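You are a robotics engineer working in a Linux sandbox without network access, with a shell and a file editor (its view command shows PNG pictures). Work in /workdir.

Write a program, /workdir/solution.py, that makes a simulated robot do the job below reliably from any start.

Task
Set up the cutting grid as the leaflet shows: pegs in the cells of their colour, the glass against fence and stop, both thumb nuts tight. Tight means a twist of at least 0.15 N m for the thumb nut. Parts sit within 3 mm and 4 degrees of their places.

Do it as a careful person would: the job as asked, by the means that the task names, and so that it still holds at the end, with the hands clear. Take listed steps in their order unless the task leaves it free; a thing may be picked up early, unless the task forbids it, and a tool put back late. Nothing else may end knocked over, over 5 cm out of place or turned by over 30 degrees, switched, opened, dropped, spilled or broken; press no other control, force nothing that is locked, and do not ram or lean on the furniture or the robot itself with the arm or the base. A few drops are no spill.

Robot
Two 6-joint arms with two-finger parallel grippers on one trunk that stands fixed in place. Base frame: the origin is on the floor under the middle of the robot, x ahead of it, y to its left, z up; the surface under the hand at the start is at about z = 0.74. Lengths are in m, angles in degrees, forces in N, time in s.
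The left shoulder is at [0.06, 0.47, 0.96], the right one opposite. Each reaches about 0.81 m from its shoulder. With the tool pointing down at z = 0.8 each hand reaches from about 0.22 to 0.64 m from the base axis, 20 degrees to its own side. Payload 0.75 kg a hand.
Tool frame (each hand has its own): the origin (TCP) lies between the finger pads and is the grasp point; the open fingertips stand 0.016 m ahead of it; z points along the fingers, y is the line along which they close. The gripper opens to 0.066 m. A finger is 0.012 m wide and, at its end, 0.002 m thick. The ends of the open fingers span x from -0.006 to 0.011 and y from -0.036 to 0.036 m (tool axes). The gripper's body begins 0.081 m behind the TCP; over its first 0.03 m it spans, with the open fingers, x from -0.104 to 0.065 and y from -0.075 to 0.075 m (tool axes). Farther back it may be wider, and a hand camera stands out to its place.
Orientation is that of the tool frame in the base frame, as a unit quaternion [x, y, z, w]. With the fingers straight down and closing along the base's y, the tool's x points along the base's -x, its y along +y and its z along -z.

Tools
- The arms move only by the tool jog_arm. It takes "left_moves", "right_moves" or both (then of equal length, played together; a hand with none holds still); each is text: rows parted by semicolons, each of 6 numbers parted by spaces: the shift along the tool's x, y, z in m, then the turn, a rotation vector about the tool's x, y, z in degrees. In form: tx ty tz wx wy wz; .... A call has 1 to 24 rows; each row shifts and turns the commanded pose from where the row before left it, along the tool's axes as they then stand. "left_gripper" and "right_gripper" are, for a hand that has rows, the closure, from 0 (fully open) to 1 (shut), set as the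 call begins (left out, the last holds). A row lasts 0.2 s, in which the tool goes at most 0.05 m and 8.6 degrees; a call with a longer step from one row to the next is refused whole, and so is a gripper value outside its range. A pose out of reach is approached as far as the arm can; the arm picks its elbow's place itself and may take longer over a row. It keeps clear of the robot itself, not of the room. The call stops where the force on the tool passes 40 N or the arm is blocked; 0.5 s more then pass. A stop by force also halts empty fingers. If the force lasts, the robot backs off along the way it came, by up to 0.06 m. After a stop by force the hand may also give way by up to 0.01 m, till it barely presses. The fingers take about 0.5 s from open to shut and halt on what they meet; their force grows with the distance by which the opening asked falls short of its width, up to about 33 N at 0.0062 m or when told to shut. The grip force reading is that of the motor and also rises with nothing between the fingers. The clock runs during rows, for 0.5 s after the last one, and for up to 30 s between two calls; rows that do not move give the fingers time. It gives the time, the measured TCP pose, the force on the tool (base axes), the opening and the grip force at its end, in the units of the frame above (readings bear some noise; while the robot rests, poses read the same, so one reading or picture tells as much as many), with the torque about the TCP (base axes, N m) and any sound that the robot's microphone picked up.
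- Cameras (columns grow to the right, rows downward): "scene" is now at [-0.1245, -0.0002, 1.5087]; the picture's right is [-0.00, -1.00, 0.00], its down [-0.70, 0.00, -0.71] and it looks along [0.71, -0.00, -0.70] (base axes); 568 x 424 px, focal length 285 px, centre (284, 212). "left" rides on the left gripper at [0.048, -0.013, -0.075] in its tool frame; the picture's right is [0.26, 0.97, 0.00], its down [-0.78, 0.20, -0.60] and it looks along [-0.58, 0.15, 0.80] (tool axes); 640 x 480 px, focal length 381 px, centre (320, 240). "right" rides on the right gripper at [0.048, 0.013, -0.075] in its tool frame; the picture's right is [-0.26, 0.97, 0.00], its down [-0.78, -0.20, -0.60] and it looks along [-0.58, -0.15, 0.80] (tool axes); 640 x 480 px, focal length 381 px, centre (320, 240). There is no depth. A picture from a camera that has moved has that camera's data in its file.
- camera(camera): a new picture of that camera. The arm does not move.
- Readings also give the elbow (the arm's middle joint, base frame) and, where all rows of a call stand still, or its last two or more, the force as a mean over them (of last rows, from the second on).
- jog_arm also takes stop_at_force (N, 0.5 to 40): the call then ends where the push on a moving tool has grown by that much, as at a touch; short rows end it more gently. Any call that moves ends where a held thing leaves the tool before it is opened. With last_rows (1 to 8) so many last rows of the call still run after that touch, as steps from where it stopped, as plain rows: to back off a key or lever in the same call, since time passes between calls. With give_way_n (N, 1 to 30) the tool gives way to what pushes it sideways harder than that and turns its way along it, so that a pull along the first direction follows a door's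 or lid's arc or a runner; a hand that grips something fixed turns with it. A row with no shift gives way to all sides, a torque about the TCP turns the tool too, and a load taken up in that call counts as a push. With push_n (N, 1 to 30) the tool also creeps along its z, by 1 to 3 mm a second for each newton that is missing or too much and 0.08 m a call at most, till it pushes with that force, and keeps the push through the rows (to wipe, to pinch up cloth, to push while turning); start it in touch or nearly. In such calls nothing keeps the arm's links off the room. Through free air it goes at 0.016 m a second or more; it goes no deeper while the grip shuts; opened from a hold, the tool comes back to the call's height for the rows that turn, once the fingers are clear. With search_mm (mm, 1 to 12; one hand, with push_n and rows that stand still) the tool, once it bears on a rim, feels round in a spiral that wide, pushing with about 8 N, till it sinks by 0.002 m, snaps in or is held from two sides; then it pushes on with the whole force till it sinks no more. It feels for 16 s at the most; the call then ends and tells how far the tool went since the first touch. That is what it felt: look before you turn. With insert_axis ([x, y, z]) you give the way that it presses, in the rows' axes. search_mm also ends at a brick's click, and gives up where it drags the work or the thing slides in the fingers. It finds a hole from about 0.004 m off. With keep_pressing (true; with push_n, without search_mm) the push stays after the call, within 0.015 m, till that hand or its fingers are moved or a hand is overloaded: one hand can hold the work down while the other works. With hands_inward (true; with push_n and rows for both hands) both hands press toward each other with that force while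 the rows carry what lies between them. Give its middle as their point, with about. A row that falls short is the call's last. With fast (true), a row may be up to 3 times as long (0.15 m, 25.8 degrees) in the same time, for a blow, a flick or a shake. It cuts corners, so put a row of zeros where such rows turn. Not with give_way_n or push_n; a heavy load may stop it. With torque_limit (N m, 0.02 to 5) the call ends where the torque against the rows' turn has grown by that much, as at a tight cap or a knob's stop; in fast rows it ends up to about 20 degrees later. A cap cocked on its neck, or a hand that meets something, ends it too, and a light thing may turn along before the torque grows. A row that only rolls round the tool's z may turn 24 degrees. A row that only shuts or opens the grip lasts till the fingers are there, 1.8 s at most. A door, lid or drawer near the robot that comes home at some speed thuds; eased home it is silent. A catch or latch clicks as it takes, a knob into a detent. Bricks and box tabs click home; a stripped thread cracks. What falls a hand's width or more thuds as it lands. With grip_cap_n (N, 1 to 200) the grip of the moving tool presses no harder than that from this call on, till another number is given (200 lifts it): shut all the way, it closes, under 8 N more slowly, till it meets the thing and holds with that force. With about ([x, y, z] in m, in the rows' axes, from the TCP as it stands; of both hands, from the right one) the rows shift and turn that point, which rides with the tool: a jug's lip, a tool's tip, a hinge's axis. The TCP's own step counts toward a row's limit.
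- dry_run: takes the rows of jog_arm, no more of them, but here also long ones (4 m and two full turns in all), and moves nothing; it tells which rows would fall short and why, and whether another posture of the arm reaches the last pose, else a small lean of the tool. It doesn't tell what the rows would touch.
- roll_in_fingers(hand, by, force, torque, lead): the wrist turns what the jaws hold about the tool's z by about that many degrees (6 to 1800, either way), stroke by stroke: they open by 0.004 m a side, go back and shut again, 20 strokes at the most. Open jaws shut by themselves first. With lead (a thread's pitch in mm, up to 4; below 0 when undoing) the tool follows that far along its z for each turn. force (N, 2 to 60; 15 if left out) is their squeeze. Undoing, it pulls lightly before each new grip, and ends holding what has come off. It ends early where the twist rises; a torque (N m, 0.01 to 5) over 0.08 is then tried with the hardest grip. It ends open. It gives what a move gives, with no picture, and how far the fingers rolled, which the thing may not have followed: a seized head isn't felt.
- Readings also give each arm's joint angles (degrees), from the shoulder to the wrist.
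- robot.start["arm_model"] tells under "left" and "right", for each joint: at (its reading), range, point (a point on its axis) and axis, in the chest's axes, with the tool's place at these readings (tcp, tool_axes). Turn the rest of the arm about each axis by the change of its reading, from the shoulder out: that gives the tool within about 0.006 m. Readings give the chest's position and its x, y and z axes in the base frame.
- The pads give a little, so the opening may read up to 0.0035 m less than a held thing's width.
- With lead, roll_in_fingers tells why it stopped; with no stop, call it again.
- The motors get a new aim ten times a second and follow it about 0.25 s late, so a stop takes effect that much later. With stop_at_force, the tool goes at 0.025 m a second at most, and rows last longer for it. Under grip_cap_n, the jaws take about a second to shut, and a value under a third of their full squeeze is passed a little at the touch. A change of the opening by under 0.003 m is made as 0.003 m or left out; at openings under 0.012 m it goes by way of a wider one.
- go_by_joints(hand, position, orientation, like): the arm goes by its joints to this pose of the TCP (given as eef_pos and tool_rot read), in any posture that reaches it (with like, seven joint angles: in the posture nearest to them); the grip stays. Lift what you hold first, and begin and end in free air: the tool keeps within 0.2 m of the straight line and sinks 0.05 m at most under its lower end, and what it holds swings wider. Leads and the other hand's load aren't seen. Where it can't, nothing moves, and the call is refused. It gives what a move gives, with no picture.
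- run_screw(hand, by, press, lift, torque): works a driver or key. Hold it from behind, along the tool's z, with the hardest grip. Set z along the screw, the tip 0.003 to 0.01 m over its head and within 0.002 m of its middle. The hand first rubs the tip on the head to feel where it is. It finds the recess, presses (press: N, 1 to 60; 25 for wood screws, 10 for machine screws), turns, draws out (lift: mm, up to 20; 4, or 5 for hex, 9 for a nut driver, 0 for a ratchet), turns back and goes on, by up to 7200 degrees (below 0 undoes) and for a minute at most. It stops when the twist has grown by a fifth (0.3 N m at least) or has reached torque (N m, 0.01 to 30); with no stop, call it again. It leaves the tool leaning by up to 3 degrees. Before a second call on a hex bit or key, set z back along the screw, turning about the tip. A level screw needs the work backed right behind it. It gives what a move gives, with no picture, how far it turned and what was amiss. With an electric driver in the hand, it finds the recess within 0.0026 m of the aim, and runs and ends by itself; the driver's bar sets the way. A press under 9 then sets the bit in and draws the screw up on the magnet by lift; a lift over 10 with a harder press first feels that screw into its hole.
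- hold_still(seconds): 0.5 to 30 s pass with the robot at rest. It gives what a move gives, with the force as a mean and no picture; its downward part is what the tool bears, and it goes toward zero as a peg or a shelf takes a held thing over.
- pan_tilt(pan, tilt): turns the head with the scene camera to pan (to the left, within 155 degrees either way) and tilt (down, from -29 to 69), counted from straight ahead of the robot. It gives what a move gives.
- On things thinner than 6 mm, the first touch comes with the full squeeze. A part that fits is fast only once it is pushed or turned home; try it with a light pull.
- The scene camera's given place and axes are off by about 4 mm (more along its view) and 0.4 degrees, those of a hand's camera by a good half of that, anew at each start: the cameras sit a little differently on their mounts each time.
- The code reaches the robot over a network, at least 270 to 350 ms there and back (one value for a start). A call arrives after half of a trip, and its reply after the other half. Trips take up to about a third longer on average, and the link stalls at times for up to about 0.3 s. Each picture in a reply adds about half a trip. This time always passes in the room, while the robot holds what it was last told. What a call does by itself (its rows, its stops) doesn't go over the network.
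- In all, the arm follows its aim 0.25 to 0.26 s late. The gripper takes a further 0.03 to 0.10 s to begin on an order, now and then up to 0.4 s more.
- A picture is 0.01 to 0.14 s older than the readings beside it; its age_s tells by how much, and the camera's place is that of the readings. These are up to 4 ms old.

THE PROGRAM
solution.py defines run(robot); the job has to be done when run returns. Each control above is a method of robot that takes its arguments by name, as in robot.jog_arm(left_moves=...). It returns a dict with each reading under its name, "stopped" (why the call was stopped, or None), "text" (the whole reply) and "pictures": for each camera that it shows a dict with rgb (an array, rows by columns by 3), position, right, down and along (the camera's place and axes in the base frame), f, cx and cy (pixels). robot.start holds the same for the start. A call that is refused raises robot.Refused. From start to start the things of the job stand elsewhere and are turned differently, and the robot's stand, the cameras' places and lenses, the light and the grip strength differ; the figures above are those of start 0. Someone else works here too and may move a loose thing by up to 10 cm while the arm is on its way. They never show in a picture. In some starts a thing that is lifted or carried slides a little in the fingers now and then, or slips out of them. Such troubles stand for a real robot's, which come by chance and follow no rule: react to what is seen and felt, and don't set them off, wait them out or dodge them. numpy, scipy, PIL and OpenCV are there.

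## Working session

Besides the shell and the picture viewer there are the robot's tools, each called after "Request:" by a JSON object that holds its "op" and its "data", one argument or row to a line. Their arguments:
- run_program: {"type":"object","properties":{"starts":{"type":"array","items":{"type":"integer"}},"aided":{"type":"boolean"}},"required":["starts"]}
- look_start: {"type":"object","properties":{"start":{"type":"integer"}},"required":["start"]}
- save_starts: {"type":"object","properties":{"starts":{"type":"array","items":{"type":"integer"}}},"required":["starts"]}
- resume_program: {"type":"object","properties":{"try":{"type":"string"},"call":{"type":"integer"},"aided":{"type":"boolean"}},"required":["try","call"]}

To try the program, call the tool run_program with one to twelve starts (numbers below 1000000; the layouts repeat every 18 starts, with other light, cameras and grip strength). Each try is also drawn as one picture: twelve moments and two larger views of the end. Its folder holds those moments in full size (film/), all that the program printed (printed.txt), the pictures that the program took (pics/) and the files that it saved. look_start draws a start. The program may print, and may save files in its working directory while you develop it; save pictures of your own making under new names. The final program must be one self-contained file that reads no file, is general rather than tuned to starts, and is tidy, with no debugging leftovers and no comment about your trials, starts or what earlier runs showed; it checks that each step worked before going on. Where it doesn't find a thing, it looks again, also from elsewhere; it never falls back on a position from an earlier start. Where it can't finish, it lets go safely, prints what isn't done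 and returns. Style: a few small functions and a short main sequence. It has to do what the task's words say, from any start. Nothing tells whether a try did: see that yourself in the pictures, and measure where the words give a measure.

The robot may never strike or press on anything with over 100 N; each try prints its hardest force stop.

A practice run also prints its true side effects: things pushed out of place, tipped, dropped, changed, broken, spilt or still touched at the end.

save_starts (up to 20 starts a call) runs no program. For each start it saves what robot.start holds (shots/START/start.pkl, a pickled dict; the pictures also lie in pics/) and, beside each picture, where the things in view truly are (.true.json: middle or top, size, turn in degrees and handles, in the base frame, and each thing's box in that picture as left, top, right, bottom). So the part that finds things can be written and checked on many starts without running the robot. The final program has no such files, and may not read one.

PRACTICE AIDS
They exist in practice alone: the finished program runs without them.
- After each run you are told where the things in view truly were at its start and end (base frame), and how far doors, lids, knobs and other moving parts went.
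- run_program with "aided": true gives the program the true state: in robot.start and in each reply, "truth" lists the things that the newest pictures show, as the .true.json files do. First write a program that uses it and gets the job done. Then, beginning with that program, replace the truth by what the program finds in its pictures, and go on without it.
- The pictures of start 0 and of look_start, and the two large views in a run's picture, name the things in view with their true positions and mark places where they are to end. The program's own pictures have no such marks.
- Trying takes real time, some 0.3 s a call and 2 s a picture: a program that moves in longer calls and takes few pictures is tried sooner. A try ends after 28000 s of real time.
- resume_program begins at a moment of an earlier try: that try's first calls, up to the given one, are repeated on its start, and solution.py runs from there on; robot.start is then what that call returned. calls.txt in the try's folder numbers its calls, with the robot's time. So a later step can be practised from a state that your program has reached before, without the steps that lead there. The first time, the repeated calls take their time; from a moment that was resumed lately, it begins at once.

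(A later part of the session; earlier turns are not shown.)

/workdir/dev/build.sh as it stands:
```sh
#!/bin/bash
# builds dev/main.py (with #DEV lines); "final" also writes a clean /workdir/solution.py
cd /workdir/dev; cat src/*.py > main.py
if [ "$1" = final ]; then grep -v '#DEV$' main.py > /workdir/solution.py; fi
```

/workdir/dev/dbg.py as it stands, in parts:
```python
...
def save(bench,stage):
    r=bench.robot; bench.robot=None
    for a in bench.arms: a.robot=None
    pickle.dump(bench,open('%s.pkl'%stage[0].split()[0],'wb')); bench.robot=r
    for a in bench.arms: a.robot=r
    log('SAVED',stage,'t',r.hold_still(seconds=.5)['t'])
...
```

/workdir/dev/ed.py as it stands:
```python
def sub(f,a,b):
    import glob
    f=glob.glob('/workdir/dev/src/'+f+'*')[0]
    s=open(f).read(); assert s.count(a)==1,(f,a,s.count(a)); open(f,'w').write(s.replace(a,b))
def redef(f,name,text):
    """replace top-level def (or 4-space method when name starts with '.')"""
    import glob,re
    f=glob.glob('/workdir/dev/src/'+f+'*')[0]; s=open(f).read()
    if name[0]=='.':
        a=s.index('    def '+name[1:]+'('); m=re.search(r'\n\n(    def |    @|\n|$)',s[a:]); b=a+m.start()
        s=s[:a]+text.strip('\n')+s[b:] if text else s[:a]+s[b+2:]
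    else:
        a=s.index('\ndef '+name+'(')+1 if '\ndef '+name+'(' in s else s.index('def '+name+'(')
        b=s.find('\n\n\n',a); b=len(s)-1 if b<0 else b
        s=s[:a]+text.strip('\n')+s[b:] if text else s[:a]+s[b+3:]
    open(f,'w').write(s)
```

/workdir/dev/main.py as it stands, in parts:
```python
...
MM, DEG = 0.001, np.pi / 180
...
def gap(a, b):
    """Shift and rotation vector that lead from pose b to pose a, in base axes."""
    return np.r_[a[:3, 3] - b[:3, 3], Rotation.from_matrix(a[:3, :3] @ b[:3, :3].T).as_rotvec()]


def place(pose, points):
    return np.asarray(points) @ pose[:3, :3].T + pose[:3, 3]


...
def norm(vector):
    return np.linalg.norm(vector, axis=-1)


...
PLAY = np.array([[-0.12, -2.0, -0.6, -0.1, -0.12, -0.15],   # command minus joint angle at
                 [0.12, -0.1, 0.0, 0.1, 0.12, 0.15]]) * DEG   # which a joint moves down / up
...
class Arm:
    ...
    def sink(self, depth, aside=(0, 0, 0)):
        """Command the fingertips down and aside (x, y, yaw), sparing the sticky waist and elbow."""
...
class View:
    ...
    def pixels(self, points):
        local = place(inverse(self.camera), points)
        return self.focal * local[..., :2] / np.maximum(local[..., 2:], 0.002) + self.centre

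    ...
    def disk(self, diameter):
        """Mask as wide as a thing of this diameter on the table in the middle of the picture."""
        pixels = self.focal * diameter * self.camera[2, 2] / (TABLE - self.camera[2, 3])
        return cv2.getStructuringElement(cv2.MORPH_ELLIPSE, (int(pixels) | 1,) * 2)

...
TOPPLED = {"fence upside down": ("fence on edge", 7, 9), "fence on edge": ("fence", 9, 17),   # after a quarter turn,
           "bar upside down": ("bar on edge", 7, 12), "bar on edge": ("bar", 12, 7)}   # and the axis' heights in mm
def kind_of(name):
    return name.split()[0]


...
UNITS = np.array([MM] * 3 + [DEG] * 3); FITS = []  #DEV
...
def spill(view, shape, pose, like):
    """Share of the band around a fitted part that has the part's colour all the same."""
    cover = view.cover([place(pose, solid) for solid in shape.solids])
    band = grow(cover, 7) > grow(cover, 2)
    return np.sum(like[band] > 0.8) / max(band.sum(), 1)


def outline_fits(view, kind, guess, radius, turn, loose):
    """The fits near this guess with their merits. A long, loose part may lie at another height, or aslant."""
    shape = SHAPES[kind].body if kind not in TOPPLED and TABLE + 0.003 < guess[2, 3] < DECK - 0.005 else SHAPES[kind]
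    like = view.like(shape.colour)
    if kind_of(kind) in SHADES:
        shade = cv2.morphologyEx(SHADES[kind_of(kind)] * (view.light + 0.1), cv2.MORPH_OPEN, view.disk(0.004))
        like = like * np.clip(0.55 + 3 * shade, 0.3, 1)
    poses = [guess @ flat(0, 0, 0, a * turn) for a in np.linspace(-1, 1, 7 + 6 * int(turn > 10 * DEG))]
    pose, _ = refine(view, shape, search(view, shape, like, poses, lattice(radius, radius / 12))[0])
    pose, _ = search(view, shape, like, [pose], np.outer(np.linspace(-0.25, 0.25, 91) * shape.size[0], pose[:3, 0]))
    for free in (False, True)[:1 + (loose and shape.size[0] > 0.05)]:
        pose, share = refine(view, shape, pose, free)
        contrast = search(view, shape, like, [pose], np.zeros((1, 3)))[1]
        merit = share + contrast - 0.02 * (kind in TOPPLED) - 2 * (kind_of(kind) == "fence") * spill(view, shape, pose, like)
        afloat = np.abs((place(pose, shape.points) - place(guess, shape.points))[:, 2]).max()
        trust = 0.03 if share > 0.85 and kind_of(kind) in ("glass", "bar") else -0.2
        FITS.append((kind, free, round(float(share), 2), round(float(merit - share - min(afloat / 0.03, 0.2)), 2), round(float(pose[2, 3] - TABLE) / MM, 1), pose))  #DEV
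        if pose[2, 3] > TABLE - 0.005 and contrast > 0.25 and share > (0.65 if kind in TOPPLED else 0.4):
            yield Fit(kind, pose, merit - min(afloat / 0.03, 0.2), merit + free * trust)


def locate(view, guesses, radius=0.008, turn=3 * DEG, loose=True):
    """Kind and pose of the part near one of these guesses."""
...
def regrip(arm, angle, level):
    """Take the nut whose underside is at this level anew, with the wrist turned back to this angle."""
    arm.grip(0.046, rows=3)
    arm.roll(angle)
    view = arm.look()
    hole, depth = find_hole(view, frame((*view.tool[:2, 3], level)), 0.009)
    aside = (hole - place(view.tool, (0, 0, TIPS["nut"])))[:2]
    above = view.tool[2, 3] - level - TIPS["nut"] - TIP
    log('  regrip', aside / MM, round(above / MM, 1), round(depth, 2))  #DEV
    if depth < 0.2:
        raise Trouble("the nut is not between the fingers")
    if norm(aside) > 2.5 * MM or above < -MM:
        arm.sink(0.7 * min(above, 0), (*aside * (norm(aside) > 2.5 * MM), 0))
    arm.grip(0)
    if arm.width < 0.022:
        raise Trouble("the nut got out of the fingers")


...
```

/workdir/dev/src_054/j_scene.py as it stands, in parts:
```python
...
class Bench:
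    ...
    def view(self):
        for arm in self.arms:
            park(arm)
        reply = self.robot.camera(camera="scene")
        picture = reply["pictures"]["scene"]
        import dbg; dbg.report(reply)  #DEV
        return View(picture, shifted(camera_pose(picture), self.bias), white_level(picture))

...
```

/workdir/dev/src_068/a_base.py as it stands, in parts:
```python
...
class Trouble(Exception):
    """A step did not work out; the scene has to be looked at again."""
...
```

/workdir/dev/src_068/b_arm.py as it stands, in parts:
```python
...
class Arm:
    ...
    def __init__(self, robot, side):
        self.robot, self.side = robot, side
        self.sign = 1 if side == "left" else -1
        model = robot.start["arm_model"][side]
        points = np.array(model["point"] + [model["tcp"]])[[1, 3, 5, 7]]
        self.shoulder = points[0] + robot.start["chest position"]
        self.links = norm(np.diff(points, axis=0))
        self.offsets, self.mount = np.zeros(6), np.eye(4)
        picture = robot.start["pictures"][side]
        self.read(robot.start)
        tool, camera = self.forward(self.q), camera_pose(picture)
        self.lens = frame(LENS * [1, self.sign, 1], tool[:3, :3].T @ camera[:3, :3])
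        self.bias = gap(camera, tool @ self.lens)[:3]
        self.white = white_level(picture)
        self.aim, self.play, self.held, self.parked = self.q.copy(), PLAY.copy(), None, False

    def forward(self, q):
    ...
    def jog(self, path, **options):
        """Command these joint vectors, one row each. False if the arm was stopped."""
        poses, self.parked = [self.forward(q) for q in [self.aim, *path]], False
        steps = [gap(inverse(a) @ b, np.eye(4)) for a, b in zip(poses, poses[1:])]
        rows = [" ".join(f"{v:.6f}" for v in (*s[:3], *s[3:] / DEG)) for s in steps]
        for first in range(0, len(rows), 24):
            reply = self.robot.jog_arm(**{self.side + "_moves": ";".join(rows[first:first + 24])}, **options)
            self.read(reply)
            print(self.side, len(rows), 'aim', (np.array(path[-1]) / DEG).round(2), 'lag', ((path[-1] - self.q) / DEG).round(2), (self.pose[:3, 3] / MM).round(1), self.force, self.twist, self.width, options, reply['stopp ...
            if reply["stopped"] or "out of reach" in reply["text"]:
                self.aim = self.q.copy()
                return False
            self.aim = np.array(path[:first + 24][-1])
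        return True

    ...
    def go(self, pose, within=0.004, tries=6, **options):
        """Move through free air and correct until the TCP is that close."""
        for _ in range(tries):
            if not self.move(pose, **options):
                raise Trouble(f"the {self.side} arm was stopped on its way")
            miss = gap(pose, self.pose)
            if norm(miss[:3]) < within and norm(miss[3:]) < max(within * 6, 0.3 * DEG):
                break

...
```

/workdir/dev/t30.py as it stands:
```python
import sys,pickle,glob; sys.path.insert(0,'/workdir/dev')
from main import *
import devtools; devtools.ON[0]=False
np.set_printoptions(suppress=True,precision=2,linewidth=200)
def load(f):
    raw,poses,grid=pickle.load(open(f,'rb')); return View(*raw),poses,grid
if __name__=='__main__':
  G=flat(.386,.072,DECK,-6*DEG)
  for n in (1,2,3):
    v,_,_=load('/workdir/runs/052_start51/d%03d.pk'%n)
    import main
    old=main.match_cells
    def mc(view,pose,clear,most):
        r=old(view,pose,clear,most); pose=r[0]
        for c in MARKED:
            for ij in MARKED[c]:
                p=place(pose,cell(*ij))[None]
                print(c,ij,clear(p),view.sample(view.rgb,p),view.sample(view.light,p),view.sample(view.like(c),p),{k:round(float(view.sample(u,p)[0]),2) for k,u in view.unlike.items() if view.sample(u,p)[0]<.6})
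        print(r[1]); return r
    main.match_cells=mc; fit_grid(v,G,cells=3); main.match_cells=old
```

View /workdir/dev/v.png

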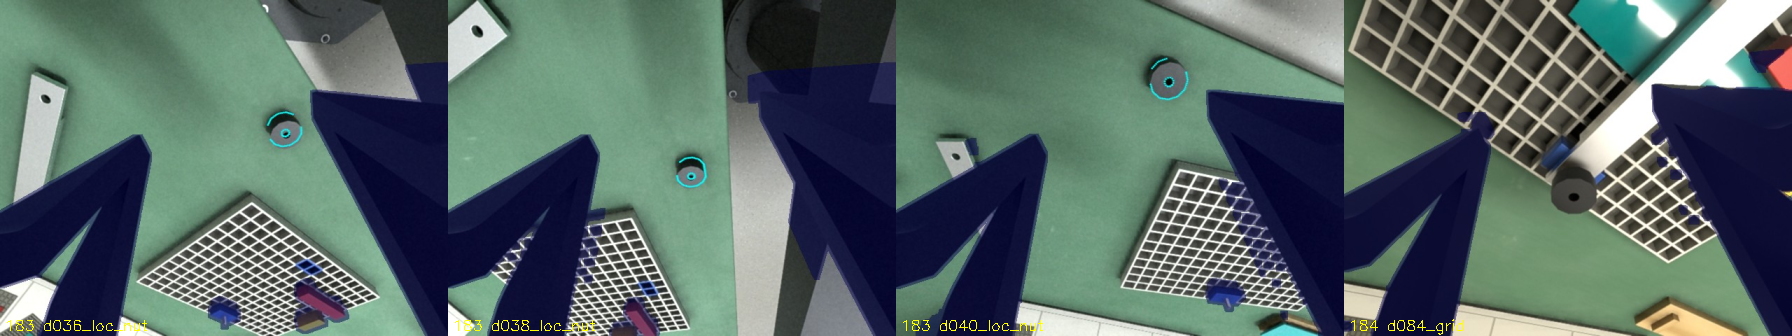

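```bash
cd /workdir/dev; cat devtools.py | head -70; cat t67.py | head -50; ls ../runs/069_start183 | head -30
```

```text
import numpy as np,cv2
from PIL import Image
np.set_printoptions(suppress=True,linewidth=200,precision=2)
N=[0]; ON=[True]
def log(*a):
    if ON[0]: print(*a,file=open('log.txt','a'))
def draw(v,items,name=None,grid=None):
    if not ON[0]: return
    import main
    im=np.clip(v.rgb*1.4,0,255).astype(np.uint8); im[v.hidden>0]//=2; im[v.hidden>0,2]+=40
    def dots(uv,c):
        for p in uv[(np.abs(uv)<2000).all(1)]: cv2.circle(im,tuple(np.int32(p*16)),12,c,-1,cv2.LINE_AA,4)
    if grid is not None: P=main.place(grid,main.WALLS); dots(v.pixels(P[v.sees(P)]),(255,0,255))
    for shape,pose,*c in items:
        dots(shape.edges(v,pose)[1],c[0] if c else (0,255,255))
    if name:
        N[0]+=1; Image.fromarray(im).save('d%03d_%s.jpg'%(N[0],name),quality=90); log('      [d%03d]'%N[0])
        if name[:3] in('loc','gri','che','sli','sur','cal','wat','sca'):
            import pickle; p=dict(v.raw[0]); p['rgb']=np.array(p['rgb']); pickle.dump(((p,)+v.raw[1:],[it[1] for it in items],grid),open('d%03d.pk'%N[0],'wb'))
    return im
# relocate all stored views of a kind from a perturbed guess; compare with the stored pose
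from t30 import *
import main,re,sys
from multiprocessing import Pool
def job(a):
    f,kind=a
    v,(p,),_=load(f); far=v.tool[2,3]>.86
    rng=np.random.default_rng(len(f)+int(f[-6:-3])); r=.012 if far else .003
    g=p@flat(*rng.uniform(-r,r,2),0,rng.uniform(-1,1)*(5 if far else 1.5)*DEG)
    try: k,q=locate(v,[(kind,g)],*((.03,(30 if kind in('stop','foot') else 15)*DEG) if far else ()))
    except Trouble: return (f[14:],far,99,99)
    m=gap(q,p); return (f[14:],far,round(float(norm(m[:2])/MM),1),round(float(abs(m[5])/DEG),1)*(kind!='nut'))
for kind in sys.argv[1:]:
    jobs=[]
    for d in sorted(glob.glob('/workdir/runs/06[3-9]_start*')):
        L=open(d+'/log.txt').read().split('\n')
        for i,l in enumerate(L):
            if re.match(r'  locate %s (True|False)'%kind,l) and 'CHECK' not in L[i+2]: jobs.append((d+'/'+L[i+1].strip()[1:-1]+'.pk',kind))
    with Pool(2) as P: R=P.map(job,jobs)
    print(kind,len(R),np.quantile([r[2] for r in R],[.5,.9]),[r for r in R if r[2]>(4 if r[1] else 1.2) or r[3]>2])
bar.pkl
calls.txt
d001.pk
d001_survey.jpg
d002.pk
d002_grid.jpg
d003.pk
d003_loc_stop.jpg
d004.pk
d004_loc_stop.jpg
d005.pk
d005_grip_stop.jpg
d006.pk
d006_watch_stop.jpg
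d007.pk
d007_watch_stop.jpg
d008.pk
d008_watch_stop.jpg
d009.pk
d009_grid.jpg
d010.pk
d010_loc_stop.jpg
d011.pk
d011_survey.jpg
d012.pk
d012_grid.jpg
d013.pk
d013_loc_fence.jpg
d014.pk
d014_loc_fence.jpg
```

```bash
cd /workdir/dev; cat > t69.py <<'E'
from t30 import *
import main
ims=[]
for n in (36,38,40):
    v,(p,),_=load('/workdir/runs/069_start183/d%03d.pk'%n)
    c=v.pixels(place(p,(0,0,.016))).astype(int)
    like=v.like('grey'); shade=cv2.morphologyEx(-(v.light+.1),cv2.MORPH_OPEN,v.disk(.004))
    s=(slice(c[1]-60,c[1]+60),slice(c[0]-60,c[0]+60))
    q=v.pixels(place(p,(0.008,0,.016))).astype(int)
    print(v.rgb[q[1],q[0]],v.light[q[1],q[0]],{k:round(float(u[q[1],q[0]]),2) for k,u in v.unlike.items()}, v.raw[2])
    g=lambda a:np.repeat(np.uint8(np.clip(a,0,1)*255)[...,None],3,2)
    ims.append(np.hstack([np.uint8(np.clip(v.rgb[s]*1.4,0,255)),g(like[s]),g(np.clip(.55+3*shade,.3,1)[s]),g(v.hidden[s])]))
from PIL import Image
Image.fromarray(np.vstack(ims)).resize((960,720),0).save('v.png')
E
python t69.py
```

```text
[79.59 82.8  83.68] -0.07239571 {'table': 0.34, 'grey': 0.02, 'wood': 0.47, 'red': 0.91, 'yellow': 0.93, 'blue': 0.64, 'teal': 1.0} [4.55 4.59 4.58]
[86.22 88.96 91.25] 0.00024741516 {'table': 0.35, 'grey': 0.04, 'wood': 0.48, 'red': 0.9, 'yellow': 0.94, 'blue': 0.63, 'teal': 1.01} [4.55 4.59 4.58]
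[66.02 70.12 72.56] -0.2217349 {'table': 0.34, 'grey': 0.05, 'wood': 0.5, 'red': 0.93, 'yellow': 0.96, 'blue': 0.61, 'teal': 0.98} [4.55 4.59 4.58]
```

View /workdir/dev/v.png

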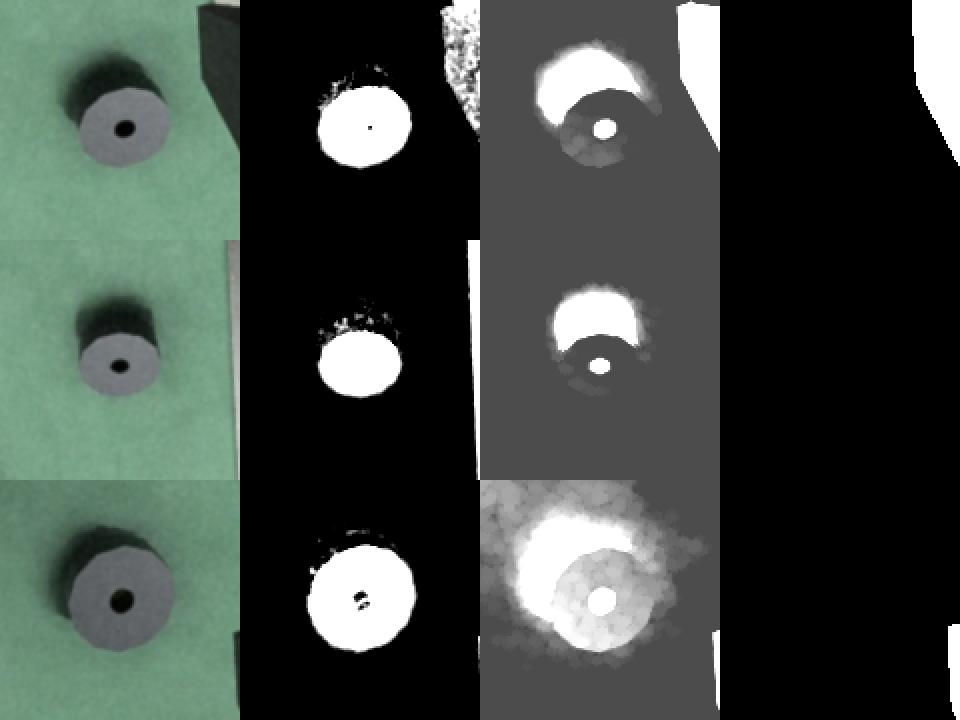

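```bash
cd /workdir/dev; cp -r src src_069; python t67.py nut; cat > /tmp/x.py <<'E'
from ed import *
sub('g','''SHADES[kind_of(kind)] * (view.light + 0.1), cv2''','''SHADES[kind_of(kind)] * view.light + 0.1, cv2''')
sub('g','''        merit = share + contrast - 0.02 * (kind in TOPPLED) - 2 * (kind_of(kind) == "fence") * spill(view, shape, pose, like)
''','''        merit = share + contrast - 0.02 * (kind in TOPPLED)
        merit -= 2 * (kind_of(kind) == "fence") * spill(view, shape, pose, like)
''')
sub('i','''    if norm(aside) > 2.5 * MM or above < -MM:
        arm.sink(0.7 * min(above, 0), (*aside * (norm(aside) > 2.5 * MM), 0))
''','''    if norm(aside) > 2.5 * MM or not -MM < above < 3 * MM:
        arm.sink(0.7 * (above - np.clip(above, 0, MM)), (*aside * (norm(aside) > 2.5 * MM), 0))
''')
E
PYTHONPATH=. python /tmp/x.py; ./build.sh; python t67.py nut
cat > t70.py <<'E'
from t30 import *
import main
for n in (36,38,40):
    v,(p,),_=load('/workdir/runs/069_start183/d%03d.pk'%n)
    k,q=locate(v,[('nut',p)],.03,15*DEG); print(gap(q,p)/UNITS,[f[:5] for f in main.FITS])
E
python t70.py; grep -l "locate nut.* \(1[2-9]\)\.[0-9] \[" ../runs/0[56]*/log.txt | head
```

```text
nut 239 [0. 0.] []
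nut 239 [0. 0.] []
[ 0.73  3.19 -0.   -0.    0.    7.34] [('nut', False, 0.64, 0.49, -0.0)]
[  0.77   2.5    0.    -0.    -0.   -20.04] [('nut', False, 0.67, 0.42, 0.0)]
[ 0.    0.    0.   -0.    0.    0.03] [('nut', False, 0.78, 0.69, 0.0)]
```

```bash
cd /workdir/dev; cp stub.py /workdir/solution.py; cat /workdir/solution.py; grep -v '#DEV$' main.py | awk 'length>120'
```

```text
import sys; sys.path.insert(0,'/workdir/dev')
from main import run
```

Request:
{"op": "run_program", "data": {
  "starts": [180,187,183,186],
  "aided": true
}}

```text
start 180: the program ran to its end; ended at 1458 s after 705 calls; force stops 0; side effects: none; picture: runs/070_start180/film.png
truly, at the start (base frame, m): waffle cutting grid middle [0.442, 0.059, 0.748], turned -89.0 degrees; squaring fence middle [0.465, 0.409, 0.752], turned 10.0 degrees; glass stop middle [0.401, 0.3, 0.753], turned 136.0 degrees; bar foot middle [0.291, 0.423, 0.757], turned 175.0 degrees; bar foot middle [0.347, -0.175, 0.757], turned -10.0 degrees; long teal glass strip middle [0.567, 0.329, 0.759], turned -92.0 degrees; guide bar middle [0.464, -0.308, 0.747], turned -58.0 degrees; thumb nut middle [0.53, -0.143, 0.748], turned -130.0 degrees; thumb nut middle [0.587, -0.15, 0.748], turned -90.0 degrees
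truly, at the end (base frame, m): waffle cutting grid middle [0.338, -0.053, 0.748], turned -87.0 degrees; squaring fence middle [0.289, 0.025, 0.758], turned -87.0 degrees; glass stop middle [0.332, 0.063, 0.759], turned 93.0 degrees; bar foot middle [0.419, -0.05, 0.763], turned 92.0 degrees; bar foot middle [0.257, -0.057, 0.763], turned 93.0 degrees; long teal glass strip middle [0.326, -0.031, 0.757], turned -87.0 degrees; guide bar middle [0.339, -0.054, 0.767], turned -87.0 degrees; thumb nut middle [0.419, -0.05, 0.782], turned -116.0 degrees; thumb nut middle [0.257, -0.057, 0.782], turned -98.0 degrees
The cutting grid is set up.

start 187: the program ran to its end; ended at 1641 s after 810 calls; force stops 0; side effects: none; picture: runs/070_start187/film.png
truly, at the start (base frame, m): waffle cutting grid middle [0.469, 0.076, 0.748], turned 84.0 degrees; squaring fence middle [0.404, 0.421, 0.752], turned -67.0 degrees; glass stop middle [0.413, 0.321, 0.753], turned -118.0 degrees; bar foot middle [0.344, 0.374, 0.757], turned -71.0 degrees; bar foot middle [0.361, -0.225, 0.757], turned 55.0 degrees; long teal glass strip middle [0.564, 0.384, 0.759], turned -90.0 degrees; guide bar middle [0.621, -0.275, 0.747], turned 118.0 degrees; thumb nut middle [0.442, -0.114, 0.748], turned -108.0 degrees; thumb nut middle [0.618, -0.172, 0.748], turned -63.0 degrees
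truly, at the end (base frame, m): waffle cutting grid middle [0.359, -0.052, 0.748], turned 84.0 degrees; squaring fence middle [0.395, -0.137, 0.758], turned -96.0 degrees; glass stop middle [0.346, -0.168, 0.759], turned -96.0 degrees; bar foot middle [0.439, -0.06, 0.763], turned -97.0 degrees; long teal glass strip middle [0.367, -0.075, 0.757], turned -96.0 degrees; guide bar middle [0.359, -0.051, 0.767], turned 83.0 degrees; thumb nut middle [0.439, -0.06, 0.782], turned -71.0 degrees; thumb nut middle [0.278, -0.043, 0.782], turned -111.0 degrees; strip rest middle [0.564, 0.383, 0.749], turned -90.0 degrees
The cutting grid is set up.

start 183: the program ran to its end; ended at 1548 s after 723 calls; force stops 0; side effects: none; picture: runs/070_start183/film.png
truly, at the start (base frame, m): waffle cutting grid middle [0.503, 0.109, 0.748], turned -85.0 degrees; squaring fence middle [0.295, 0.282, 0.752], turned 94.0 degrees; glass stop middle [0.503, 0.301, 0.753], turned 39.0 degrees; bar foot middle [0.422, 0.365, 0.757], turned -132.0 degrees; bar foot middle [0.568, -0.261, 0.757], turned 58.0 degrees; long teal glass strip middle [0.608, 0.395, 0.759], turned -100.0 degrees; guide bar middle [0.476, -0.165, 0.747], turned 110.0 degrees; thumb nut middle [0.27, -0.042, 0.748], turned 24.0 degrees; thumb nut middle [0.461, -0.27, 0.748], turned -24.0 degrees
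truly, at the end (base frame, m): waffle cutting grid middle [0.348, -0.083, 0.748], turned -87.0 degrees; squaring fence middle [0.299, -0.004, 0.758], turned 93.0 degrees; glass stop middle [0.343, 0.034, 0.759], turned 92.0 degrees; bar foot middle [0.429, -0.079, 0.763], turned 91.0 degrees; long teal glass strip middle [0.336, -0.06, 0.757], turned -88.0 degrees; guide bar middle [0.348, -0.082, 0.767], turned 92.0 degrees; thumb nut middle [0.429, -0.079, 0.782], turned 10.0 degrees; thumb nut middle [0.267, -0.087, 0.782], turned -58.0 degrees
Trouble: the grid is not where it was seen
The cutting grid is set up.

start 186: the program ran to its end; ended at 1552 s after 743 calls; force stops 0; side effects: none; picture: runs/070_start186/film.png
truly, at the start (base frame, m): waffle cutting grid middle [0.429, 0.07, 0.748], turned -91.0 degrees; squaring fence middle [0.303, 0.327, 0.752], turned -56.0 degrees; glass stop middle [0.555, 0.319, 0.753], turned -24.0 degrees; bar foot middle [0.498, 0.302, 0.757], turned -11.0 degrees; bar foot middle [0.502, -0.187, 0.757], turned -74.0 degrees; long teal glass strip middle [0.466, 0.431, 0.759], turned -92.0 degrees; guide bar middle [0.482, -0.317, 0.747], turned -87.0 degrees; thumb nut middle [0.601, -0.031, 0.748], turned -56.0 degrees; thumb nut middle [0.333, -0.217, 0.748], turned 0.0 degrees
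truly, at the end (base frame, m): waffle cutting grid middle [0.354, -0.066, 0.748], turned -92.0 degrees; squaring fence middle [0.312, 0.016, 0.758], turned -92.0 degrees; glass stop middle [0.358, 0.051, 0.759], turned -92.0 degrees; bar foot middle [0.435, -0.07, 0.763], turned -93.0 degrees; bar foot middle [0.273, -0.063, 0.763], turned -93.0 degrees; long teal glass strip middle [0.343, -0.043, 0.757], turned -92.0 degrees; guide bar middle [0.354, -0.067, 0.767], turned -92.0 degrees; thumb nut middle [0.273, -0.063, 0.782], turned -169.0 degrees; thumb nut middle [0.435, -0.07, 0.782], turned 14.0 degrees; strip rest middle [0.466, 0.431, 0.749], turned -92.0 degrees
The cutting grid is set up.
```

```bash
cd /workdir/dev; grep -h -B1 twists ../runs/070_start*/log.txt | grep -v '^--' | cut -c1-130 | head -60; grep -h regrip ../runs/070_start187/log.txt | tr '\n' ' ' | cut -c1-1500; echo; W=200 ./lx 070 183 "grid is not" 8 6
```

```text
  regrip [0.03 0.7 ] -0.0 0.8
  twists [0.2, 0.2, 0.25, 0.22, 0.29, 0.23, 0.27, 0.23, 0.21, 0.36] 0.0258 3.21
  regrip [-0.13  0.11] 1.9 1.31
  twists [0.08, 0.19, 0.18, 0.31, 0.26, 0.31] 0.0258 2.61
  regrip [-0.16 -0.1 ] 1.9 0.82
  twists [0.03, 0.19, 0.16, 0.25, 0.3, 0.26, 0.34] 0.025 3.1
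  regrip [-0.22 -0.33] 2.6 1.41
  twists [0.11, 0.2, 0.14, 0.3, 0.35, 0.46] 0.0253 3.48
  regrip [ 1.06 -0.18] 4.0 0.78
  twists [0.19, 0.18, 0.16, 0.2, 0.23, 0.31, 0.27, 0.25, 0.27, 0.13] 0.0266 2.18
  regrip [ 0.61 -0.85] 0.9 1.46
  twists [0.12, 0.18, 0.18, 0.08, 0.03, 0.06, 0.17, 0.2, 0.25, 0.29] 0.0252 2.51
  regrip [-0.15 -0.79] 3.9 0.78
  twists [0.14, 0.2, 0.22, 0.27, 0.28, 0.15, 0.29, 0.27, 0.13, 0.15] 0.0251 1.73
  regrip [0.87 0.65] 2.0 1.39
  twists [0.07, 0.11, 0.15, 0.15, 0.2, 0.23, 0.25, 0.13, 0.26, 0.32] 0.0262 2.75
  regrip [-0.99  0.17] 2.0 1.4
  twists [0.17, 0.16, 0.05, 0.05, 0.14, 0.28, 0.24, 0.32] 0.0258 2.52
  regrip [0.85 3.05] 0.8 1.14   regrip [0.24 0.36] -0.2 1.14   regrip [0.04 0.57] -1.1 1.17   regrip [0.25 1.19] -1.1 1.15   regrip [0.05 2.02] -1.3 1.16   regrip [0.47 1.42] -3.2 1.11   regrip [0.28 0.62] -0.3 1.12   regrip [-0.75 -0.2 ] 1.4 1.18   regrip [ 0.68 -0.38] 2.5 1.06   regrip [-0.15 -0.79] 3.9 0.78   regrip [0.01 1.4 ] 0.3 1.34   regrip [-0.77  1.01] -0.6 1.39   regrip [-0.77  0.82] -1.7 1.33   regrip [-0.58  1.05] -1.1 1.33   regrip [-1.35  0.64] -0.2 1.31   regrip [-0.56 -0.15] 0.0 1.25   regrip [-0.75  0.25] 0.8 1.21   regrip [-0.77 -0.14] 1.3 1.17   regrip [-1.36  0.23] 1.8 1.18   regrip [0.87 0.65] 2.0 1.39   regrip [1.65 3.47] 2.1 1.2   regrip [-0.99  0.17] 2.0 1.4 

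  on stud -1.070646913033488 [-3.1 -4.1  7. ]
  started -1.4336083628173597 [-5.3 -5.8  4. ] 0.0269
   grid fit 155 158 misfit 0.0 [ 0.6  0.5  0.1  0.1 -0.1  0. ]
   grid fit 153 156 misfit 0.0 [ 0.2  0.1  0.1 -0.  -0.   0. ]
   grid fit 156 159 misfit 0.0 [-0.2 -0.3 -0.2 -0.   0.   0. ]
  sway 0.2
   press 0.3 [-2.2 -2.9  5.9]
   grid fit 291 370 misfit 14.0 [ 7.5 -2.8  0.6  0.   0.2 -1.3] [d086]
TROUBLE the grid is not where it was seen 
TRUTH grid(353 -77 -86) fence[-81 -44 -10 0] stop[-117 1 -10 0] foot[1 80 -10 0] foot[-1 -81 -10 0] glass[-23 -10 0 0] bar[-0 -1 4 -1] nut[1 80 24 2]
  grid contrast 0.96
  survey [-6.95 -5.55 -0.89]
  scene nut [(array([ 0.45, -0.28]), 1.74)] [d087]
===== job nut 1 right None [ 0.44 -0.07]
   grid fit 487 514 misfit 3.0 [-10.2  -4.2  -0.3   0.    0.1  -1.3] [d088]
```

```bash
cd /workdir/dev; cp -r src src_070; ./build.sh final; cd ..; python -m pyflakes solution.py 2>/dev/null; python -m py_compile solution.py; wc solution.py; grep -n -E "DEV|dbg|log\(|draw\(|open\(|truth|pickle" solution.py; awk 'length>120' solution.py; cp solution.py dev/solution_071.py
```

```text
 1559 10067 76353 solution.py
290:    level = np.log(cv2.GaussianBlur(np.float32(picture["rgb"]), (0, 0), 1) + 8).reshape(-1, 3)
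302:        level = np.float32(np.log(self.rgb + 8) - white)
```

Request:
{"op": "run_program", "data": {
  "starts": [189]
}}

```text
start 189: the program ran to its end; ended at 1635 s after 792 calls; force stops 0; side effects: none; picture: runs/071_start189/film.png
truly, at the start (base frame, m): waffle cutting grid middle [0.502, 0.084, 0.748], turned -85.0 degrees; squaring fence middle [0.462, 0.355, 0.752], turned -169.0 degrees; glass stop middle [0.452, 0.298, 0.753], turned -28.0 degrees; bar foot middle [0.368, 0.44, 0.757], turned 17.0 degrees; bar foot middle [0.329, 0.099, 0.757], turned 104.0 degrees; long teal glass strip middle [0.662, 0.349, 0.759], turned -118.0 degrees; guide bar middle [0.311, -0.145, 0.747], turned 2.0 degrees; thumb nut middle [0.393, -0.123, 0.748], turned -59.0 degrees; thumb nut middle [0.414, -0.187, 0.748], turned -71.0 degrees
truly, at the end (base frame, m): waffle cutting grid middle [0.35, -0.071, 0.748], turned -87.0 degrees; squaring fence middle [0.3, 0.008, 0.758], turned 93.0 degrees; glass stop middle [0.343, 0.046, 0.759], turned -87.0 degrees; bar foot middle [0.43, -0.067, 0.763], turned -87.0 degrees; bar foot middle [0.269, -0.075, 0.763], turned 92.0 degrees; long teal glass strip middle [0.338, -0.048, 0.757], turned -87.0 degrees; guide bar middle [0.35, -0.071, 0.767], turned -87.0 degrees; thumb nut middle [0.269, -0.075, 0.782], turned -24.0 degrees; thumb nut middle [0.43, -0.067, 0.782], turned -41.0 degrees
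Trouble: the right arm was stopped on its way
The cutting grid is set up.
```

```bash
cd /workdir/runs/071_start189; ls; cat printed.txt; head -5 calls.txt | cut -c1-250; grep -n -i -E "stop|reach|block|short" calls.txt | cut -c1-300 | head
```

```text
calls.txt
film
film.png
pics
printed.txt
solution.py
Trouble: the right arm was stopped on its way
The cutting grid is set up.
1 5.5 s jog_arm
2 6.6 s jog_arm
3 7.6 s go_by_joints
4 13.3 s jog_arm
5 14.3 s jog_arm
```

View /workdir/runs/071_start189/film.png

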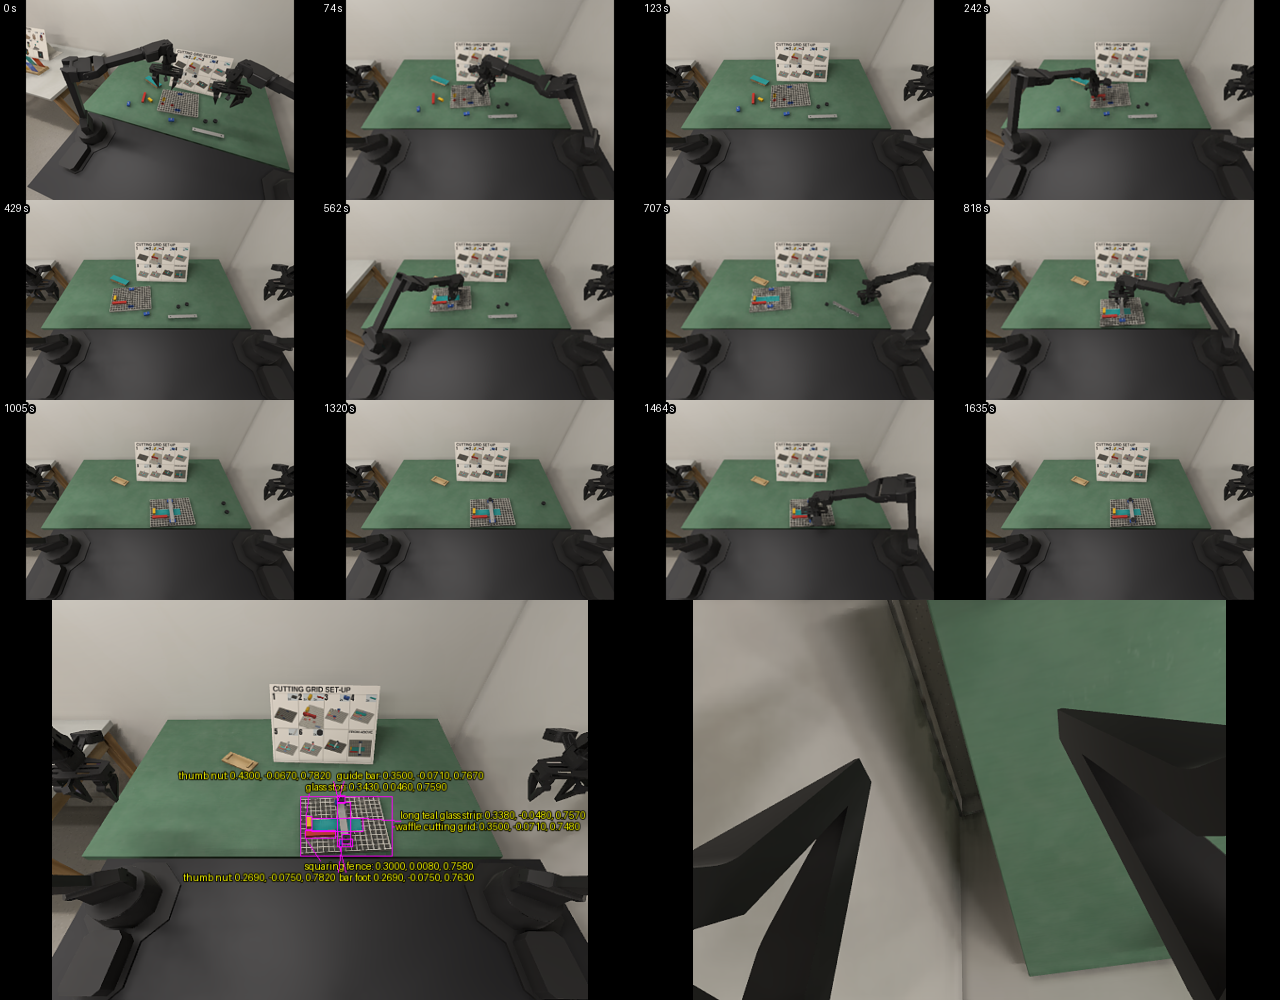

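```bash
cd /workdir/dev; cp stub.py /workdir/solution.py
```

```text
(no output)
```

Request:
{"op": "run_program", "data": {
  "starts": [189],
  "aided": true
}}

```text
start 189: the program ran to its end; ended at 1962 s after 964 calls; force stops 0; side effects: none; picture: runs/072_start189/film.png
truly, at the start (base frame, m): waffle cutting grid middle [0.502, 0.084, 0.748], turned -85.0 degrees; squaring fence middle [0.462, 0.355, 0.752], turned -169.0 degrees; glass stop middle [0.452, 0.298, 0.753], turned -28.0 degrees; bar foot middle [0.368, 0.44, 0.757], turned 17.0 degrees; bar foot middle [0.329, 0.099, 0.757], turned 104.0 degrees; long teal glass strip middle [0.662, 0.349, 0.759], turned -118.0 degrees; guide bar middle [0.311, -0.145, 0.747], turned 2.0 degrees; thumb nut middle [0.393, -0.123, 0.748], turned -59.0 degrees; thumb nut middle [0.414, -0.187, 0.748], turned -71.0 degrees
truly, at the end (base frame, m): waffle cutting grid middle [0.335, -0.065, 0.748], turned -86.0 degrees; squaring fence middle [0.284, 0.012, 0.758], turned 94.0 degrees; glass stop middle [0.327, 0.051, 0.759], turned -86.0 degrees; bar foot middle [0.416, -0.059, 0.763], turned -87.0 degrees; bar foot middle [0.255, -0.072, 0.763], turned 93.0 degrees; long teal glass strip middle [0.323, -0.043, 0.757], turned -86.0 degrees; guide bar middle [0.336, -0.065, 0.767], turned -86.0 degrees; thumb nut middle [0.255, -0.072, 0.782], turned -38.0 degrees; thumb nut middle [0.416, -0.059, 0.782], turned -134.0 degrees
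Trouble: the left arm was stopped on its way
Trouble: the bar has slipped in the fingers
The cutting grid is set up.
```

```bash
cd /workdir/dev; cp solution_071.py /workdir/solution.py; W=220 ./lx 072 189 "TROUBLE" 8 8; grep -n -E "reach|short" ../runs/072_start189/jog.txt | cut -c1-700; grep -h "was stopped" ../runs/0[67]*/printed.txt | wc -l
```

```text
  locate fence False 0.97 0.98 -0.0 [-3.24  0.13 -0.   -0.    0.   -1.08] [d015]
  grasp 0.6 along -0.014 pitch 0 [-17.06  41.25  96.28  -0.    42.47 -27.99] [-37.56  52.33  72.71   0.03  54.98  47.33] 0.11
  locate fence False 0.99 0.99 0.0 [-0.25  0.65  0.   -0.   -0.   -0.07] [d016]
   press 0.5 [-0.1  0.5  3.9]
   press -1.2 [-3.9  1.2  3.6]
  at grasp [-1.52  1.14 -0.73 -0.1  -0.    0.02] [-3.9  1.2  3.6] raised 0.0
  gripped fence 0.0167 [0.   0.91 0.   0.39 0.   0.13] row 1.4915267755333692 [d017]
  in hand fence 0.0167 -0.16
TROUBLE the left arm was stopped on its way 
TRUTH grid(503 83 -85) TILT fence 90 at [0.413, 0.316, 0.749] stop[-117 0 -10 0]
  grid contrast 0.96
  survey [ 0.02 -0.15 -1.1 ]
  scene fence [(array([0.4 , 0.31]), 1.58)]
  scene foot [(array([0.37, 0.44]), 1.78), (array([0.33, 0.1 ]), 1.77)]
  scene glass [(array([0.66, 0.34]), 1.73)]
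  scene bar [(array([ 0.31, -0.15]), 1.82)]
  scene nut [(array([ 0.41, -0.19]), 1.72), (array([ 0.39, -0.12]), 1.7)] [d018]
6
```

```bash
cd /workdir/dev; cat ../runs/0[67]*/jog.txt | grep -v "} None" | sed 's/.*} //' | cut -c1-200 | sed 's/[0-9.-]\+/N/g' | sort | uniq -c | sort -rn | head -20; grep -v "} None" ../runs/072_start189/jog.txt | cut -c1-500 | head -3
```

```text
     81 stopped in row N (right hand): the torque grew by the amount asked; the commanded pose is now the measured one ['stopped in row N (right hand): the torque grew by the amount asked; the commanded pos
     15 stopped in row N (right hand): the torque grew by the amount asked; the commanded pose is now the measured one ['stopped in row N (right hand): the torque grew by the amount asked; the commanded pose 
     12 stopped in row N (left hand): the held thing left the tool; the commanded pose is now the measured one ['stopped in row N (left hand): the held thing left the tool; the commanded pose is now the measu
      7 stopped in row N (right hand): the held thing left the tool; the commanded pose is now the measured one ['stopped in row N (right hand): the held thing left the tool; the commanded pose is now the mea
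      4 stopped in row N (left hand): the held thing left the tool; the commanded pose is now the measured one ['stopped in row N (left hand): the held thing left the tool; the commanded pose is now the mea
      1 stopped in row N (right hand): the held thing left the tool; the commanded pose is now the measured one ['stopped in row N (right hand): the held thing left the tool; the commanded pose is now the m
left 18 aim [-37.88  45.7   70.53   1.32  62.78  47.65] lag [ -5.71   5.26 -10.37   0.14   3.81  24.23] [443.2 231.7 837.8] [-0.6  1.  -0.4] 0.01 0.0 {} stopped in row 12 (left hand): the held thing left the tool; the commanded pose is now the measured one ['stopped in row 12 (left hand): the held thing left the tool; the commanded pose is now the measured one']
right 7 aim [  4.67  39.98  87.38  -1.77  47.88 -38.81] lag [ 0.12 -2.27 -1.04 -0.18  0.11 -0.  ] [ 492.6 -441.   792.4] [-4.8 -0.6 -1. ] -0.07 0.0 {} stopped in row 7 (right hand): the held thing left the tool; the commanded pose is now the measured one ['stopped in row 7 (right hand): the held thing left the tool; the commanded pose is now the measured one']
right 24 aim [ 50.03  60.4   49.6   -1.1   67.81 120.  ] lag [ -0.07  -1.09  -0.63   0.32   0.18 145.4 ] [414.4 -55.9 796.8] [0.5 1.9 0.1] -0.19 0.027 {'torque_limit': 0.13} stopped in row 11 (right hand): the torque grew by the amount asked; the commanded pose is now the measured one ['stopped in row 11 (right hand): the torque grew by the amount asked; the commanded pose is now the measured one']
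```

```bash
cd /workdir/dev; cat > /tmp/x.py <<'E'
from ed import *
sub('b','''                self.aim = self.q.copy()
                return False
''','''                self.aim, self.halt = self.q.copy(), reply["stopped"] or "out of reach"
                return False
''')
sub('b','''raise Trouble(f"the {self.side} arm was stopped on its way")''','''raise Trouble(f"the {self.side} arm did not get there: {self.halt}")''')
sub('b','''        self.aim, self.play, self.held, self.parked = self.q.copy(), PLAY.copy(), None, False
''','''        self.aim, self.play = self.q.copy(), PLAY.copy()
        self.held, self.parked, self.halt = None, False, None
''')
E
PYTHONPATH=. python /tmp/x.py; ./build.sh final; cd ..; python -m py_compile solution.py; diff solution.py dev/solution_071.py; cp solution.py dev/solution_073.py; rm -rf __pycache__; ls
```

```text
123,124c123
<         self.aim, self.play = self.q.copy(), PLAY.copy()
<         self.held, self.parked, self.halt = None, False, None
---
>         self.aim, self.play, self.held, self.parked = self.q.copy(), PLAY.copy(), None, False
178c177
<                 self.aim, self.halt = self.q.copy(), reply["stopped"] or "out of reach"
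---
>                 self.aim = self.q.copy()
256c255
<                 raise Trouble(f"the {self.side} arm did not get there: {self.halt}")
---
>                 raise Trouble(f"the {self.side} arm was stopped on its way")
dev
pics
runs
shots
solution.py
start0
```

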